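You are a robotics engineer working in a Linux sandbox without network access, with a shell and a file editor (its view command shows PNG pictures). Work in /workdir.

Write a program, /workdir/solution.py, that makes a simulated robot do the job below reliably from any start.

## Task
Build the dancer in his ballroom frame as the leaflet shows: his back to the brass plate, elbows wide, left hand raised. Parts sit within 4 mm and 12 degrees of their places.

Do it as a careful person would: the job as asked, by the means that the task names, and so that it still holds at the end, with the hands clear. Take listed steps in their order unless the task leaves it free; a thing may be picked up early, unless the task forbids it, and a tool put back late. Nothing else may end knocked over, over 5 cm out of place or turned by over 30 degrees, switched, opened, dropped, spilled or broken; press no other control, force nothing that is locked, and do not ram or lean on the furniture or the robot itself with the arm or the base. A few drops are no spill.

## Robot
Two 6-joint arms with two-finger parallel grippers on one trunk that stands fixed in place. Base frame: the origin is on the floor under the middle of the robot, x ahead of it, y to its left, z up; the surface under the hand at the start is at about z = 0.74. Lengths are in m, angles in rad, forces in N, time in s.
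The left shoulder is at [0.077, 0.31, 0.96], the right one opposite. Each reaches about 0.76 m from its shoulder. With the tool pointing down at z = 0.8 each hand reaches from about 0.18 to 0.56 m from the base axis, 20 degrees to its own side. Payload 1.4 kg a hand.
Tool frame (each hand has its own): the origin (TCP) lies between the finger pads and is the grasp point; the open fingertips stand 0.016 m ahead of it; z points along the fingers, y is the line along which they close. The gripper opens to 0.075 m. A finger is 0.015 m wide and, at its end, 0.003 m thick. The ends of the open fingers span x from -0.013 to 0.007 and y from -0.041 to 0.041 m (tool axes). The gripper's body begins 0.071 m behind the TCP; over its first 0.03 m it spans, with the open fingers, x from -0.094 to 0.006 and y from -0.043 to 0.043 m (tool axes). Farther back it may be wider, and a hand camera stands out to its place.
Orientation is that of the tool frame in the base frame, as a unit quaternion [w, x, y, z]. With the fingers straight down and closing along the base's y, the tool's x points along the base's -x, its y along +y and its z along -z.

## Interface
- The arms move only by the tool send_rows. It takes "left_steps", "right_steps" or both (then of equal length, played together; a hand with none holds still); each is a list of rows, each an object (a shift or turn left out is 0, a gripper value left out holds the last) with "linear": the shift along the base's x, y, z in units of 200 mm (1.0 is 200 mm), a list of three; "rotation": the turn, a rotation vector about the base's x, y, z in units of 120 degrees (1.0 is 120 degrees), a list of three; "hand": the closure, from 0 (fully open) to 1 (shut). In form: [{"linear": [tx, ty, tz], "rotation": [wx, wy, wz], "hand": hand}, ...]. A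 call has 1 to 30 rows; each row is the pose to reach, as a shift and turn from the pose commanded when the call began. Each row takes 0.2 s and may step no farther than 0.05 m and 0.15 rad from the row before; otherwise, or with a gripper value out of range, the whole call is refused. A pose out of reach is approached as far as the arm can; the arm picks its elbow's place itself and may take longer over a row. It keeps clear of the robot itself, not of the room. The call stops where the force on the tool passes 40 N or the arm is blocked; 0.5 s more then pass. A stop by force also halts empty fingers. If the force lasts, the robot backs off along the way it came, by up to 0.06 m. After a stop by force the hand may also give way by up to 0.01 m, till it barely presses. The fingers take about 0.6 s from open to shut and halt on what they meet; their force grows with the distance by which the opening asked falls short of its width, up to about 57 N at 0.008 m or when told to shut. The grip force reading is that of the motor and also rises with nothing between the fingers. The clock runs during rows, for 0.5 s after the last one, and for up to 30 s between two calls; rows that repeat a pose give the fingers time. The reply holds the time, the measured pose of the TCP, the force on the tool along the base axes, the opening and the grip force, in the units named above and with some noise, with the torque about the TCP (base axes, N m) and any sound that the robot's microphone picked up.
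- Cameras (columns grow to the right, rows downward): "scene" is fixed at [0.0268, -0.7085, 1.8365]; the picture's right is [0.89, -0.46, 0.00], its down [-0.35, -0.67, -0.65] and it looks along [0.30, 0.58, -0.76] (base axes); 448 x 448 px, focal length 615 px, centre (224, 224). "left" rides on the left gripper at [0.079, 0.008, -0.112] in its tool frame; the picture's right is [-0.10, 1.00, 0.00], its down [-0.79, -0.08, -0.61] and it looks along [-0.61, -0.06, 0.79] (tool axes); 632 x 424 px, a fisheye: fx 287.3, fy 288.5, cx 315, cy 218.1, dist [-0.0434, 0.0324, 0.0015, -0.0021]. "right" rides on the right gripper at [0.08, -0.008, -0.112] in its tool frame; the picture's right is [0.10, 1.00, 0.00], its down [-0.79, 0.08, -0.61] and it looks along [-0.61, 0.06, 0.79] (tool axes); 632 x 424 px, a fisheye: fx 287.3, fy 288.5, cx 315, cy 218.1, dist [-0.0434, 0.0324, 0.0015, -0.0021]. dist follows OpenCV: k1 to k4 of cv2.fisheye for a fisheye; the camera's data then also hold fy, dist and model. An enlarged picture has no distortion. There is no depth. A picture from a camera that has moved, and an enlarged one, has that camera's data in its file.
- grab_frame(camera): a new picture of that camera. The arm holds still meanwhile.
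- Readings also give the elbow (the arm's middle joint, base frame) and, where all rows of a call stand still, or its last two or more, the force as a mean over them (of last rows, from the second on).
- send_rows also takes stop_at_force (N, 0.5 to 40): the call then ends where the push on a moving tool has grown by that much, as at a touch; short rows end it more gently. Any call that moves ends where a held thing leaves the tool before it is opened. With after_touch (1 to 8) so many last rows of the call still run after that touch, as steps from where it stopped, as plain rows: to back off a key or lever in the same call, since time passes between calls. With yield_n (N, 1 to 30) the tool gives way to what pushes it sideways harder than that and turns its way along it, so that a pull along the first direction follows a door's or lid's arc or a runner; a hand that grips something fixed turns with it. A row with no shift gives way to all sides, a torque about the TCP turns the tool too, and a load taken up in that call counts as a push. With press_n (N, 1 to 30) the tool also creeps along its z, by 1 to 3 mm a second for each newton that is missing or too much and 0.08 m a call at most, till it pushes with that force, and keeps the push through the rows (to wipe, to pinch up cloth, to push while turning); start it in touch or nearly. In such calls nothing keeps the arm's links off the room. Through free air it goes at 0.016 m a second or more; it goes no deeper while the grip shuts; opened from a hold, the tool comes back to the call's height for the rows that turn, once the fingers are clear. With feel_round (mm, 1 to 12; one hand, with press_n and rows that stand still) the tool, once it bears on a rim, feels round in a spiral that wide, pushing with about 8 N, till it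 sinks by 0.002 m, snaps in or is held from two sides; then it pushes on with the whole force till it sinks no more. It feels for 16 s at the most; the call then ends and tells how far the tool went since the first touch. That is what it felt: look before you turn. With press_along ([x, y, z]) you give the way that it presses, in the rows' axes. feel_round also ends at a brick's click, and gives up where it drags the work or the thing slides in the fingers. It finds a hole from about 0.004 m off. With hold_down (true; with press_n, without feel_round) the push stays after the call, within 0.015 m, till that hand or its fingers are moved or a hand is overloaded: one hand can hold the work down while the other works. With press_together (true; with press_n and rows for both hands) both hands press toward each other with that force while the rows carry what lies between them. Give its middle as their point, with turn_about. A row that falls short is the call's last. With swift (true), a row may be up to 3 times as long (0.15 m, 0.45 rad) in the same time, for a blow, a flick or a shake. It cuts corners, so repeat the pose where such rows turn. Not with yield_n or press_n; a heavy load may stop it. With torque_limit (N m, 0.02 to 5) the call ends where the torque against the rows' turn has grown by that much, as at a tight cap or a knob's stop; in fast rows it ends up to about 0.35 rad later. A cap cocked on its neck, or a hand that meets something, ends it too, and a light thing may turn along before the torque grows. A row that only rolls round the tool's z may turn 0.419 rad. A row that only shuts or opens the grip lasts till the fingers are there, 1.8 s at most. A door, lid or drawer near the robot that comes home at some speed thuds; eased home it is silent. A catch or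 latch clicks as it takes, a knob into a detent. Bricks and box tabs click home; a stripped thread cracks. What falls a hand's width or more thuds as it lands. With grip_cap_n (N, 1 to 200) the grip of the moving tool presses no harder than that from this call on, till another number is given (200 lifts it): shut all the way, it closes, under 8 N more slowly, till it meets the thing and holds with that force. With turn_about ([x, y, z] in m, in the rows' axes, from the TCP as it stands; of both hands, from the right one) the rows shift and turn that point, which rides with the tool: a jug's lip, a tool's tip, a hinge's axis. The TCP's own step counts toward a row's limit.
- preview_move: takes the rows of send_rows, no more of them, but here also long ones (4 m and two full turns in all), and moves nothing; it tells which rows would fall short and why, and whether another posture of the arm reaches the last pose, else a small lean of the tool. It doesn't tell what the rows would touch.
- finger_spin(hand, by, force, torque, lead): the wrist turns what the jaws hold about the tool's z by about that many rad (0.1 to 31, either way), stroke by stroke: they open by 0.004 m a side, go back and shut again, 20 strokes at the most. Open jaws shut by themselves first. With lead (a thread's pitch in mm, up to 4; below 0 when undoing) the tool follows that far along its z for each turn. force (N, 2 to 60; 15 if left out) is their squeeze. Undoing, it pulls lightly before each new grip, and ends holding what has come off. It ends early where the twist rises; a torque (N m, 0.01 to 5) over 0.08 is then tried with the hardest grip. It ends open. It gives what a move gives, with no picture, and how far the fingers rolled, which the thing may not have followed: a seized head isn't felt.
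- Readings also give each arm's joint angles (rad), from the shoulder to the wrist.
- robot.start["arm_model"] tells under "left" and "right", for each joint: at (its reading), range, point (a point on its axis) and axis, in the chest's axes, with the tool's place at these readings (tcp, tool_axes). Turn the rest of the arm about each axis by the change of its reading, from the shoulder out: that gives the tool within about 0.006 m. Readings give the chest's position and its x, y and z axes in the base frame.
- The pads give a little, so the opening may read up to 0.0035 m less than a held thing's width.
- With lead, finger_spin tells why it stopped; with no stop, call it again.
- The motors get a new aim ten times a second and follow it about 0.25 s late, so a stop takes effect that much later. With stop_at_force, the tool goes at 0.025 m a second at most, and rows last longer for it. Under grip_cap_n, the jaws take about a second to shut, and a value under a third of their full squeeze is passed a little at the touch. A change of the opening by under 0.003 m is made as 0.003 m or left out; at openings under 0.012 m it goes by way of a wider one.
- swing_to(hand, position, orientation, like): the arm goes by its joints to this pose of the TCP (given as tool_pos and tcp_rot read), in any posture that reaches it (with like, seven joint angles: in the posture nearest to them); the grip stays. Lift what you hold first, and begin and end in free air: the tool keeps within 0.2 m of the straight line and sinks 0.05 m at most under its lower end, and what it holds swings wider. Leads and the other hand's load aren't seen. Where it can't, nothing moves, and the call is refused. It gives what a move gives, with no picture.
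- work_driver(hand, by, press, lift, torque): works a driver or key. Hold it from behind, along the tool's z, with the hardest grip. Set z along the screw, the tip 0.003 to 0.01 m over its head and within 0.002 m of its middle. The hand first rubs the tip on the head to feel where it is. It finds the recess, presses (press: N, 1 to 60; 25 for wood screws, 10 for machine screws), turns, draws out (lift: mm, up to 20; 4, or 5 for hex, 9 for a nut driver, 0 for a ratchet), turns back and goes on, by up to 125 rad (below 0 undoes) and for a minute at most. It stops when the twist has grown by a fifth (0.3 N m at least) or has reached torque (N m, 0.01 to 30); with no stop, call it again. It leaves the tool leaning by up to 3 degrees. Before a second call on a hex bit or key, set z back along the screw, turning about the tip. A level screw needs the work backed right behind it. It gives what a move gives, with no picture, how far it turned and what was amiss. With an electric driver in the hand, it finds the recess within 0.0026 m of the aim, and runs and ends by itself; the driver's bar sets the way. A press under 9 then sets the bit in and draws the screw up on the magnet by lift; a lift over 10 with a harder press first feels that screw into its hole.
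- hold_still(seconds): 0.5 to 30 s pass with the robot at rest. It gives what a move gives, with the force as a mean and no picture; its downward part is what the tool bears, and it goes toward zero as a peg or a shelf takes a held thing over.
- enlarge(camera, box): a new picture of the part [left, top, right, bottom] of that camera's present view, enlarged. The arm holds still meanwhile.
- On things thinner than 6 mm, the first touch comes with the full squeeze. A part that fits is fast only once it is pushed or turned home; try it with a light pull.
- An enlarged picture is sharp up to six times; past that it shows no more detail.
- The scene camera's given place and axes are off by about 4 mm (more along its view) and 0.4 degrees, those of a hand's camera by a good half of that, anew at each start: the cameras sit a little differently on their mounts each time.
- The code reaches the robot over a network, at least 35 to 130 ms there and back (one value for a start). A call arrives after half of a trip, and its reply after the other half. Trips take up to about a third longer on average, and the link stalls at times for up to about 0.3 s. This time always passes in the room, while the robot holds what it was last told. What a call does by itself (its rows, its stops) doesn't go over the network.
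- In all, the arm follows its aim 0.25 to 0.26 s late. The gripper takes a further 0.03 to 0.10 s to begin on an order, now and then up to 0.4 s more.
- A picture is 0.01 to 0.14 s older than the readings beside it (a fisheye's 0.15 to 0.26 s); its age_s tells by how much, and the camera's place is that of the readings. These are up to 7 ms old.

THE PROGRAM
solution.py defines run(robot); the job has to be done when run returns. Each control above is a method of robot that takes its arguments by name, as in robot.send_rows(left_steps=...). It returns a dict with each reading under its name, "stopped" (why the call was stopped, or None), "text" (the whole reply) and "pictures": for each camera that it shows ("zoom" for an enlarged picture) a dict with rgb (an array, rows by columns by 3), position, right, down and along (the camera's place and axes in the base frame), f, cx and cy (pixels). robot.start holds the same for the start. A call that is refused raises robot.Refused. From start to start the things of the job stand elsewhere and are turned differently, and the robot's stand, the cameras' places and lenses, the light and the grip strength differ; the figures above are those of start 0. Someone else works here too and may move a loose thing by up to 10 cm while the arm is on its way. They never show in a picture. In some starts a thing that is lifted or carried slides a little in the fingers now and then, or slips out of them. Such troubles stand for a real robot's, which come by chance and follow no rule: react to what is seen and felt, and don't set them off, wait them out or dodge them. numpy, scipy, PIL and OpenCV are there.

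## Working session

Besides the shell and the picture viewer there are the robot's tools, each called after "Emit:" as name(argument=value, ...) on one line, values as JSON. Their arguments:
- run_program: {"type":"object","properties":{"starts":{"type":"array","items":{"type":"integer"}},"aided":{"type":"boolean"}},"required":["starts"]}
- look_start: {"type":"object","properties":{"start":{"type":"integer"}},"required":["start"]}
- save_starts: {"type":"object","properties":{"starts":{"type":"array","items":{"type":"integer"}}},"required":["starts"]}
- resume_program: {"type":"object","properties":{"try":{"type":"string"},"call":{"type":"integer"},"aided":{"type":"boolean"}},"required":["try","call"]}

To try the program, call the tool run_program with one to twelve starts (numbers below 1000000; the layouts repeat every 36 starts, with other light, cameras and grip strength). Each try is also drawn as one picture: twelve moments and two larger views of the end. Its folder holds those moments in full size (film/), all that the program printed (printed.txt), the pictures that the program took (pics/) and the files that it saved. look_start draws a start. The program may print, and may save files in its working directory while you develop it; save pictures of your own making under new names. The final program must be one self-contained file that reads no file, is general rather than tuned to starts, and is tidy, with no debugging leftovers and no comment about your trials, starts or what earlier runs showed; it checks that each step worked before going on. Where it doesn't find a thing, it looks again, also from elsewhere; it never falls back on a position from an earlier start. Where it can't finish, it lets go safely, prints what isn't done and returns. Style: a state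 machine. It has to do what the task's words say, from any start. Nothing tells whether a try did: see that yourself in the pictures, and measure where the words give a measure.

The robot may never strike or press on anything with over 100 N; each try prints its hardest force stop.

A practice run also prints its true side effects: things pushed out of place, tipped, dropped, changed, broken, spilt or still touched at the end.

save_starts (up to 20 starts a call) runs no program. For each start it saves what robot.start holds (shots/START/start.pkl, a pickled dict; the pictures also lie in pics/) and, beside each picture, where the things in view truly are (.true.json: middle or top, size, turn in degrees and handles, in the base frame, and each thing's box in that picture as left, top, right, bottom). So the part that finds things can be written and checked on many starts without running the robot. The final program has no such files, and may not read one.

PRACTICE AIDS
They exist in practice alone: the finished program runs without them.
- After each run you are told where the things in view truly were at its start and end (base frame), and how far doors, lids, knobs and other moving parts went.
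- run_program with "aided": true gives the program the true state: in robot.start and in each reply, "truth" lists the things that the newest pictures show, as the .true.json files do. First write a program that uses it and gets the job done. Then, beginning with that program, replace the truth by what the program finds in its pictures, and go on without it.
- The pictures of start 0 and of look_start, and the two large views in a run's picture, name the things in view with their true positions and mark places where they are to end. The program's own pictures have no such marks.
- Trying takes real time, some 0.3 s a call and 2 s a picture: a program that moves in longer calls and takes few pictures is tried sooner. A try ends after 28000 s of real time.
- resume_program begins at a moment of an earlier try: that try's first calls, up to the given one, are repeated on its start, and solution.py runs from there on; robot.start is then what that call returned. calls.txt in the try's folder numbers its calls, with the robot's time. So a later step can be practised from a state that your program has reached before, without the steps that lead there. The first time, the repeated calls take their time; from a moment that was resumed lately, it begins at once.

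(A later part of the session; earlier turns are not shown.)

View /workdir/pics/t.png

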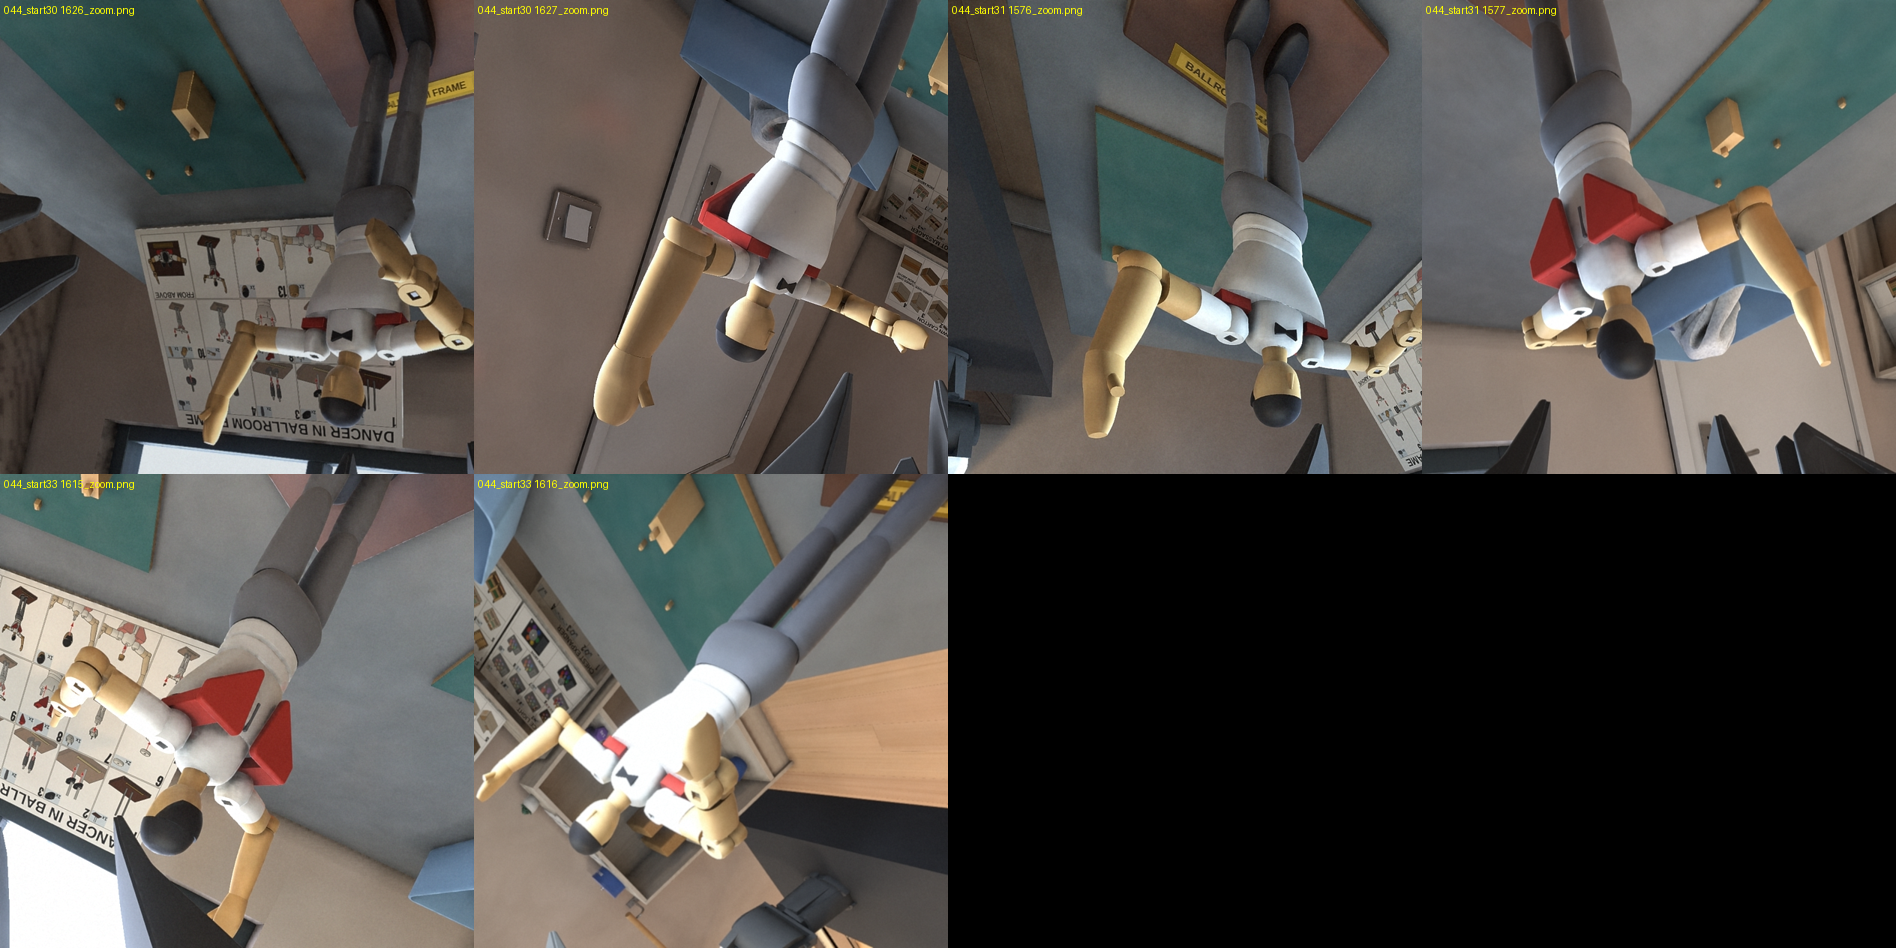

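Emit:
run_program(starts=[34,35,68,59,41,42,51,52])

```text
start 34: the program ran to its end; ended at 2847 s after 1554 calls; force stops 0; side effects: none; picture: runs/045_start34/film.png
truly, at the start (base frame, m): figure plinth middle [0.387, 0.093, 0.822], turned -138.0 degrees; toy shoe middle [0.279, 0.349, 0.755], turned -39.0 degrees; toy shoe middle [0.239, -0.021, 0.754], turned -18.0 degrees; pelvis block middle [0.522, 0.39, 0.785], turned -17.0 degrees; chest block middle [0.49, -0.075, 0.795], turned -90.0 degrees; waist ring middle [0.428, 0.508, 0.751], turned 72.0 degrees; waist ring middle [0.225, -0.132, 0.751], turned -118.0 degrees; left scapula middle [0.407, 0.328, 0.775], turned -90.0 degrees; right scapula middle [0.407, -0.068, 0.775], turned -90.0 degrees; upper arm middle [0.316, 0.25, 0.749], turned -5.0 degrees; upper arm middle [0.339, -0.093, 0.757], turned -130.0 degrees; raised forearm middle [0.352, 0.529, 0.769], turned 23.0 degrees; level forearm middle [0.46, -0.27, 0.749], turned -176.0 degrees; raised hand middle [0.424, 0.39, 0.766], turned 92.0 degrees; level hand middle [0.347, -0.26, 0.751], turned -98.0 degrees; neck ring middle [0.378, 0.379, 0.753], turned 99.0 degrees
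truly, at the end (base frame, m): figure plinth middle [0.387, 0.093, 0.822], turned -138.0 degrees; toy shoe middle [0.403, 0.1, 0.765], turned -139.0 degrees; toy shoe middle [0.379, 0.078, 0.765], turned -138.0 degrees; pelvis block middle [0.382, 0.099, 0.927], turned 42.0 degrees; chest block middle [0.382, 0.099, 0.988], turned -138.0 degrees; waist ring middle [0.382, 0.099, 0.925], turned 43.0 degrees; waist ring middle [0.382, 0.099, 0.936], turned 40.0 degrees; left scapula middle [0.394, 0.12, 0.972], turned -138.0 degrees; right scapula middle [0.359, 0.089, 0.972], turned -138.0 degrees; upper arm middle [0.344, 0.055, 1.0], turned -123.0 degrees; upper arm middle [0.43, 0.132, 1.0], turned 27.0 degrees; raised forearm middle [0.461, 0.147, 1.029], turned 25.0 degrees; level forearm middle [0.348, 0.018, 0.998], turned -33.0 degrees; raised hand middle [0.47, 0.148, 1.067], turned 24.0 degrees; level hand middle [0.381, -0.004, 0.998], turned -33.0 degrees; neck ring middle [0.382, 0.098, 1.015], turned 132.0 degrees
left shoe: seated
right shoe: seated
left shin: seated
right shin: seated
left thigh: seated
right thigh: seated
pelvis: seated
lower waist ring: seated
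upper waist ring: seated
chest: seated
left scapula: seated
right scapula: seated
left upper arm: seated
right upper arm: seated
raised forearm: seated
level forearm: seated
raised hand: seated
level hand: seated
neck ring: seated
head: seated
The dancer is built.

start 35: the program ran to its end; ended at 2777 s after 1561 calls; force stops 0; side effects: none; picture: runs/045_start35/film.png
truly, at the start (base frame, m): figure plinth middle [0.421, 0.177, 0.822], turned -150.0 degrees; toy shoe middle [0.314, 0.352, 0.755], turned 117.0 degrees; toy shoe middle [0.339, 0.011, 0.755], turned 53.0 degrees; pelvis block middle [0.572, 0.35, 0.785], turned 21.0 degrees; chest block middle [0.537, -0.01, 0.795], turned 39.0 degrees; waist ring middle [0.343, 0.534, 0.753], turned 118.0 degrees; waist ring middle [0.31, -0.057, 0.753], turned -12.0 degrees; left scapula middle [0.505, 0.338, 0.754], turned -109.0 degrees; right scapula middle [0.457, -0.017, 0.775], turned -90.0 degrees; upper arm middle [0.4, 0.394, 0.757], turned 89.0 degrees; upper arm middle [0.388, -0.027, 0.757], turned -90.0 degrees; raised forearm middle [0.394, 0.463, 0.777], turned -95.0 degrees; level forearm middle [0.58, -0.216, 0.749], turned -94.0 degrees; raised hand middle [0.515, 0.452, 0.766], turned -145.0 degrees; level hand middle [0.372, -0.119, 0.759], turned 93.0 degrees; neck ring middle [0.412, 0.56, 0.748], turned 6.0 degrees
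truly, at the end (base frame, m): figure plinth middle [0.421, 0.178, 0.822], turned -150.0 degrees; toy shoe middle [0.41, 0.165, 0.765], turned -149.0 degrees; toy shoe middle [0.438, 0.181, 0.765], turned -150.0 degrees; pelvis block middle [0.417, 0.184, 0.927], turned 30.0 degrees; chest block middle [0.417, 0.184, 0.988], turned -151.0 degrees; waist ring middle [0.417, 0.184, 0.936], turned 29.0 degrees; waist ring middle [0.417, 0.184, 0.925], turned 30.0 degrees; left scapula middle [0.434, 0.203, 0.972], turned -152.0 degrees; right scapula middle [0.393, 0.18, 0.972], turned -151.0 degrees; upper arm middle [0.371, 0.15, 1.0], turned -136.0 degrees; upper arm middle [0.471, 0.206, 1.0], turned 14.0 degrees; raised forearm middle [0.505, 0.214, 1.029], turned 12.0 degrees; level forearm middle [0.366, 0.113, 0.998], turned -46.0 degrees; raised hand middle [0.514, 0.212, 1.067], turned 14.0 degrees; level hand middle [0.393, 0.084, 0.998], turned -46.0 degrees; neck ring middle [0.417, 0.184, 1.015], turned -151.0 degrees
left shoe: seated
right shoe: seated
left shin: seated
right shin: seated
left thigh: seated
right thigh: seated
pelvis: seated
lower waist ring: seated
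upper waist ring: seated
chest: seated
left scapula: seated
right scapula: seated
left upper arm: seated
right upper arm: seated
raised forearm: seated
level forearm: seated
raised hand: seated
level hand: seated
neck ring: seated
head: seated
The dancer is built.

start 68: the program ran to its end; ended at 2254 s after 1063 calls; force stops 0; side effects: none; picture: runs/045_start68/film.png
truly, at the start (base frame, m): figure plinth middle [0.453, 0.184, 0.822], turned -94.0 degrees; toy shoe middle [0.369, 0.362, 0.755], turned 69.0 degrees; toy shoe middle [0.332, 0.017, 0.754], turned -96.0 degrees; pelvis block middle [0.618, 0.408, 0.785], turned -162.0 degrees; chest block middle [0.621, -0.038, 0.795], turned 83.0 degrees; waist ring middle [0.557, 0.588, 0.745], turned -169.0 degrees; waist ring middle [0.379, -0.217, 0.745], turned 54.0 degrees; left scapula middle [0.58, 0.277, 0.746], turned -117.0 degrees; right scapula middle [0.507, -0.018, 0.775], turned -90.0 degrees; upper arm middle [0.438, 0.392, 0.757], turned 90.0 degrees; upper arm middle [0.332, -0.027, 0.757], turned 1.0 degrees; raised forearm middle [0.447, 0.513, 0.777], turned -115.0 degrees; level forearm middle [0.484, -0.2, 0.749], turned -51.0 degrees; raised hand middle [0.497, 0.438, 0.766], turned -69.0 degrees; level hand middle [0.476, -0.112, 0.759], turned 37.0 degrees; neck ring middle [0.399, 0.536, 0.753], turned -135.0 degrees
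truly, at the end (base frame, m): figure plinth middle [0.453, 0.184, 0.822], turned -94.0 degrees; toy shoe middle [0.459, 0.2, 0.765], turned -94.0 degrees; toy shoe middle [0.457, 0.167, 0.765], turned -94.0 degrees; pelvis block middle [0.445, 0.185, 0.927], turned 86.0 degrees; chest block middle [0.445, 0.185, 0.988], turned -94.0 degrees; waist ring middle [0.445, 0.185, 0.936], turned 87.0 degrees; waist ring middle [0.445, 0.185, 0.925], turned 87.0 degrees; left scapula middle [0.36, 0.059, 0.746], turned 124.0 degrees; right scapula middle [0.507, -0.018, 0.775], turned -90.0 degrees; upper arm middle [0.438, 0.392, 0.757], turned 90.0 degrees; upper arm middle [0.332, -0.026, 0.757], turned 1.0 degrees; raised forearm middle [0.447, 0.513, 0.777], turned -115.0 degrees; level forearm middle [0.484, -0.2, 0.749], turned -51.0 degrees; level hand middle [0.476, -0.112, 0.759], turned 36.0 degrees; neck ring middle [0.399, 0.536, 0.753], turned -135.0 degrees; toy head middle [0.549, -0.214, 0.761], turned -1.0 degrees
left shoe: seated
right shoe: seated
left shin: seated
right shin: seated
left thigh: seated
right thigh: seated
pelvis: seated
lower waist ring: seated
upper waist ring: seated
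chest: seated
Not done: left scapula, right scapula, left upper arm, right upper arm, raised forearm, level forearm, raised hand, level hand, neck ring, head

start 59: the program ran to its end; ended at 3832 s after 2073 calls; force stops 0; side effects: none; picture: runs/045_start59/film.png
truly, at the start (base frame, m): figure plinth middle [0.489, 0.152, 0.822], turned 163.0 degrees; toy shoe middle [0.337, 0.431, 0.755], turned -176.0 degrees; toy shoe middle [0.348, -0.014, 0.755], turned 28.0 degrees; pelvis block middle [0.641, 0.463, 0.782], turned -128.0 degrees; chest block middle [0.695, 0.001, 0.761], turned -79.0 degrees; waist ring middle [0.557, 0.426, 0.753], turned -81.0 degrees; waist ring middle [0.595, -0.127, 0.753], turned -166.0 degrees; left scapula middle [0.548, 0.283, 0.758], turned -114.0 degrees; right scapula middle [0.569, -0.012, 0.754], turned -86.0 degrees; upper arm middle [0.476, 0.281, 0.749], turned 23.0 degrees; upper arm middle [0.444, -0.022, 0.757], turned 56.0 degrees; raised forearm middle [0.427, 0.583, 0.749], turned 25.0 degrees; level forearm middle [0.383, -0.098, 0.757], turned -154.0 degrees; raised hand middle [0.41, 0.501, 0.766], turned -67.0 degrees; level hand middle [0.429, -0.21, 0.751], turned 145.0 degrees; neck ring middle [0.347, 0.57, 0.745], turned -179.0 degrees
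truly, at the end (base frame, m): figure plinth middle [0.433, 0.17, 0.822], turned 162.0 degrees; toy shoe middle [0.447, 0.16, 0.765], turned 162.0 degrees; toy shoe middle [0.416, 0.17, 0.765], turned 162.0 degrees; pelvis block middle [0.435, 0.178, 0.927], turned 162.0 degrees; chest block middle [0.435, 0.178, 0.988], turned 162.0 degrees; waist ring middle [0.435, 0.178, 0.925], turned 161.0 degrees; waist ring middle [0.435, 0.178, 0.936], turned 161.0 degrees; left scapula middle [0.46, 0.178, 0.972], turned 163.0 degrees; right scapula middle [0.415, 0.193, 0.972], turned 162.0 degrees; upper arm middle [0.378, 0.188, 1.0], turned 177.0 degrees; upper arm middle [0.488, 0.153, 1.0], turned -33.0 degrees; raised forearm middle [0.517, 0.134, 1.029], turned -33.0 degrees; level forearm middle [0.348, 0.166, 0.998], turned -93.0 degrees; raised hand middle [0.524, 0.126, 1.067], turned -33.0 degrees; level hand middle [0.346, 0.126, 0.998], turned -93.0 degrees; neck ring middle [0.435, 0.177, 1.015], turned 72.0 degrees
left shoe: the plinth has moved
left shoe: seated
right shoe: seated
left shin: seated
right shin: seated
left thigh: seated
right thigh: seated
pelvis: seated
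lower waist ring: seated
upper waist ring: seated
chest: no hand could take the part
chest: the fingers missed the part
chest: the part is not where it was
chest: the fingers missed the part
chest: the part is not where it was
chest: no hand could take the part
chest: no hand could take the part
chest: no hand could take the part
chest: no hand could take the part
chest: no hand could take the part
chest: no hand could take the part
chest: no hand could take the part
chest: no hand could take the part
chest: no hand could take the part
chest: no hand could take the part
chest: seated
left scapula: seated
right scapula: seated
left upper arm: seated
right upper arm: seated
raised forearm: seated
level forearm: seated
raised hand: seated
level hand: seated
neck ring: seated
head: seated
The dancer is built.

start 41: the program ran to its end; ended at 2754 s after 1528 calls; force stops 0; side effects: none; picture: runs/045_start41/film.png
truly, at the start (base frame, m): figure plinth middle [0.37, 0.184, 0.822], turned 84.0 degrees; toy shoe middle [0.312, 0.332, 0.754], turned 52.0 degrees; toy shoe middle [0.321, -0.005, 0.755], turned -90.0 degrees; pelvis block middle [0.54, 0.38, 0.785], turned -90.0 degrees; chest block middle [0.529, -0.013, 0.795], turned -112.0 degrees; waist ring middle [0.32, 0.458, 0.753], turned -118.0 degrees; waist ring middle [0.28, -0.058, 0.752], turned -111.0 degrees; left scapula middle [0.456, 0.378, 0.775], turned -90.0 degrees; right scapula middle [0.457, -0.017, 0.775], turned -90.0 degrees; upper arm middle [0.388, 0.393, 0.757], turned 90.0 degrees; upper arm middle [0.388, -0.027, 0.757], turned -90.0 degrees; raised forearm middle [0.317, 0.587, 0.769], turned 103.0 degrees; level forearm middle [0.398, -0.186, 0.757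], turned -97.0 degrees; raised hand middle [0.388, 0.57, 0.758], turned -60.0 degrees; level hand middle [0.32, -0.155, 0.766], turned 0.0 degrees; neck ring middle [0.426, 0.435, 0.753], turned -10.0 degrees
truly, at the end (base frame, m): figure plinth middle [0.37, 0.184, 0.822], turned 84.0 degrees; toy shoe middle [0.363, 0.168, 0.765], turned 84.0 degrees; toy shoe middle [0.366, 0.201, 0.765], turned 84.0 degrees; pelvis block middle [0.377, 0.183, 0.927], turned 84.0 degrees; chest block middle [0.377, 0.183, 0.988], turned 83.0 degrees; waist ring middle [0.377, 0.183, 0.925], turned -97.0 degrees; waist ring middle [0.377, 0.183, 0.936], turned -97.0 degrees; left scapula middle [0.383, 0.159, 0.972], turned 83.0 degrees; right scapula middle [0.388, 0.206, 0.972], turned 83.0 degrees; upper arm middle [0.377, 0.241, 1.0], turned 98.0 degrees; upper arm middle [0.364, 0.127, 1.0], turned -112.0 degrees; raised forearm middle [0.351, 0.094, 1.029], turned -112.0 degrees; level forearm middle [0.349, 0.266, 0.998], turned -171.0 degrees; raised hand middle [0.344, 0.086, 1.067], turned -112.0 degrees; level hand middle [0.31, 0.26, 0.999], turned -171.0 degrees; neck ring middle [0.378, 0.183, 1.015], turned -97.0 degrees
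left shoe: seated
right shoe: seated
left shin: seated
right shin: seated
left thigh: seated
right thigh: seated
pelvis: seated
lower waist ring: seated
upper waist ring: seated
chest: seated
left scapula: seated
right scapula: seated
left upper arm: seated
right upper arm: seated
raised forearm: seated
level forearm: seated
raised hand: seated
level hand: seated
neck ring: seated
head: seated
The dancer is built.

start 42: the program ran to its end; ended at 2996 s after 1619 calls; force stops 0; side effects: none; picture: runs/045_start42/film.png
truly, at the start (base frame, m): figure plinth middle [0.276, 0.115, 0.822], turned -20.0 degrees; toy shoe middle [0.221, 0.32, 0.755], turned -90.0 degrees; toy shoe middle [0.226, -0.029, 0.755], turned 71.0 degrees; pelvis block middle [0.467, 0.408, 0.785], turned 114.0 degrees; chest block middle [0.422, -0.055, 0.795], turned -67.0 degrees; waist ring middle [0.278, 0.492, 0.753], turned -8.0 degrees; waist ring middle [0.432, -0.266, 0.745], turned -179.0 degrees; left scapula middle [0.357, 0.328, 0.775], turned -90.0 degrees; right scapula middle [0.357, -0.068, 0.775], turned -90.0 degrees; upper arm middle [0.274, 0.248, 0.749], turned -52.0 degrees; upper arm middle [0.301, -0.08, 0.757], turned -111.0 degrees; raised forearm middle [0.216, 0.544, 0.769], turned 7.0 degrees; level forearm middle [0.313, -0.268, 0.749], turned -166.0 degrees; raised hand middle [0.289, 0.375, 0.766], turned 106.0 degrees; level hand middle [0.231, -0.188, 0.762], turned -70.0 degrees; neck ring middle [0.367, 0.394, 0.753], turned -48.0 degrees
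truly, at the end (base frame, m): figure plinth middle [0.276, 0.115, 0.822], turned -20.0 degrees; toy shoe middle [0.262, 0.126, 0.765], turned -19.0 degrees; toy shoe middle [0.294, 0.115, 0.765], turned -20.0 degrees; pelvis block middle [0.274, 0.108, 0.927], turned 160.0 degrees; chest block middle [0.274, 0.108, 0.988], turned -21.0 degrees; waist ring middle [0.274, 0.108, 0.925], turned -21.0 degrees; waist ring middle [0.274, 0.108, 0.936], turned -21.0 degrees; left scapula middle [0.249, 0.109, 0.972], turned -21.0 degrees; right scapula middle [0.293, 0.092, 0.972], turned -20.0 degrees; upper arm middle [0.33, 0.095, 1.0], turned -6.0 degrees; upper arm middle [0.223, 0.135, 1.0], turned 144.0 degrees; raised forearm middle [0.195, 0.155, 1.029], turned 143.0 degrees; level forearm middle [0.361, 0.116, 0.998], turned 85.0 degrees; raised hand middle [0.189, 0.164, 1.067], turned 143.0 degrees; level hand middle [0.365, 0.155, 0.998], turned 85.0 degrees; neck ring middle [0.274, 0.108, 1.015], turned -110.0 degrees
left shoe: seated
right shoe: seated
left shin: seated
right shin: seated
left thigh: seated
right thigh: seated
pelvis: seated
lower waist ring: seated
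upper waist ring: seated
chest: seated
left scapula: seated
right scapula: seated
left upper arm: seated
right upper arm: seated
raised forearm: seated
level forearm: seated
raised hand: seated
level hand: seated
neck ring: seated
head: the part is not where it was
head: the part is not where it was
head: seated
The dancer is built.

start 51: the program ran to its end; ended at 3012 s after 1657 calls; force stops 0; side effects: none; picture: runs/045_start51/film.png
truly, at the start (base frame, m): figure plinth middle [0.392, 0.163, 0.822], turned 32.0 degrees; toy shoe middle [0.231, 0.379, 0.754], turned -60.0 degrees; toy shoe middle [0.44, 0.033, 0.751], turned 91.0 degrees; pelvis block middle [0.479, 0.394, 0.785], turned 60.0 degrees; chest block middle [0.598, -0.048, 0.761], turned -97.0 degrees; waist ring middle [0.265, 0.592, 0.745], turned -19.0 degrees; waist ring middle [0.545, -0.13, 0.745], turned 107.0 degrees; left scapula middle [0.257, 0.294, 0.746], turned 114.0 degrees; right scapula middle [0.407, -0.018, 0.775], turned -90.0 degrees; upper arm middle [0.412, 0.298, 0.749], turned -17.0 degrees; upper arm middle [0.338, -0.027, 0.757], turned -90.0 degrees; raised forearm middle [0.427, 0.552, 0.769], turned -94.0 degrees; level forearm middle [0.27, -0.069, 0.757], turned -139.0 degrees; raised hand middle [0.293, 0.475, 0.766], turned 49.0 degrees; level hand middle [0.284, -0.138, 0.761], turned -156.0 degrees; neck ring middle [0.38, 0.45, 0.753], turned -102.0 degrees
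truly, at the end (base frame, m): figure plinth middle [0.392, 0.163, 0.822], turned 32.0 degrees; toy shoe middle [0.403, 0.176, 0.765], turned 33.0 degrees; toy shoe middle [0.375, 0.159, 0.765], turned 32.0 degrees; pelvis block middle [0.396, 0.157, 0.927], turned 32.0 degrees; chest block middle [0.396, 0.156, 0.988], turned 32.0 degrees; waist ring middle [0.396, 0.157, 0.925], turned 32.0 degrees; waist ring middle [0.396, 0.157, 0.936], turned 32.0 degrees; left scapula middle [0.38, 0.137, 0.972], turned 34.0 degrees; right scapula middle [0.42, 0.162, 0.972], turned 32.0 degrees; upper arm middle [0.441, 0.193, 1.0], turned 47.0 degrees; upper arm middle [0.343, 0.132, 1.0], turned -163.0 degrees; raised forearm middle [0.31, 0.122, 1.029], turned -165.0 degrees; level forearm middle [0.443, 0.23, 0.998], turned 137.0 degrees; raised hand middle [0.301, 0.124, 1.067], turned -165.0 degrees; level hand middle [0.414, 0.257, 0.998], turned 137.0 degrees; neck ring middle [0.396, 0.156, 1.015], turned -149.0 degrees
left shoe: seated
right shoe: seated
left shin: seated
right shin: seated
left thigh: seated
right thigh: seated
pelvis: seated
lower waist ring: seated
upper waist ring: seated
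chest: seated
left scapula: seated
right scapula: seated
left upper arm: seated
right upper arm: seated
raised forearm: seated
level forearm: seated
raised hand: seated
level hand: seated
neck ring: seated
head: seated
The dancer is built.

start 52: the program ran to its end; ended at 2741 s after 1558 calls; force stops 0; side effects: none; picture: runs/045_start52/film.png
truly, at the start (base frame, m): figure plinth middle [0.452, 0.183, 0.822], turned -90.0 degrees; toy shoe middle [0.326, 0.422, 0.753], turned -58.0 degrees; toy shoe middle [0.404, -0.035, 0.755], turned 1.0 degrees; pelvis block middle [0.623, 0.367, 0.785], turned -54.0 degrees; chest block middle [0.644, -0.017, 0.792], turned 166.0 degrees; waist ring middle [0.429, 0.593, 0.745], turned -149.0 degrees; waist ring middle [0.5, -0.178, 0.753], turned 61.0 degrees; left scapula middle [0.483, 0.326, 0.746], turned 52.0 degrees; right scapula middle [0.4, 0.022, 0.754], turned -66.0 degrees; upper arm middle [0.409, 0.349, 0.757], turned 148.0 degrees; upper arm middle [0.438, -0.027, 0.757], turned -91.0 degrees; raised forearm middle [0.543, 0.582, 0.769], turned 74.0 degrees; level forearm middle [0.317, -0.092, 0.75], turned 86.0 degrees; raised hand middle [0.369, 0.578, 0.758], turned 20.0 degrees; level hand middle [0.38, -0.125, 0.759], turned -73.0 degrees; neck ring middle [0.565, 0.446, 0.753], turned 73.0 degrees
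truly, at the end (base frame, m): figure plinth middle [0.452, 0.183, 0.822], turned -90.0 degrees; toy shoe middle [0.458, 0.2, 0.765], turned -90.0 degrees; toy shoe middle [0.458, 0.167, 0.765], turned -90.0 degrees; pelvis block middle [0.445, 0.183, 0.927], turned -90.0 degrees; chest block middle [0.445, 0.183, 0.988], turned -91.0 degrees; waist ring middle [0.445, 0.183, 0.925], turned 89.0 degrees; waist ring middle [0.445, 0.183, 0.936], turned 91.0 degrees; left scapula middle [0.437, 0.207, 0.972], turned -90.0 degrees; right scapula middle [0.436, 0.16, 0.972], turned -91.0 degrees; upper arm middle [0.452, 0.241, 1.0], turned 74.0 degrees; upper arm middle [0.451, 0.126, 1.0], turned -76.0 degrees; raised forearm middle [0.462, 0.274, 1.029], turned 73.0 degrees; level forearm middle [0.481, 0.104, 0.998], turned 14.0 degrees; raised hand middle [0.468, 0.282, 1.067], turned 74.0 degrees; level hand middle [0.52, 0.114, 0.998], turned 15.0 degrees; neck ring middle [0.445, 0.183, 1.015], turned 0.0 degrees
left shoe: seated
right shoe: seated
left shin: seated
right shin: seated
left thigh: seated
right thigh: seated
pelvis: seated
lower waist ring: seated
upper waist ring: seated
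chest: seated
left scapula: seated
right scapula: seated
left upper arm: seated
right upper arm: seated
raised forearm: seated
level forearm: seated
raised hand: seated
level hand: seated
neck ring: seated
head: seated
The dancer is built.
```

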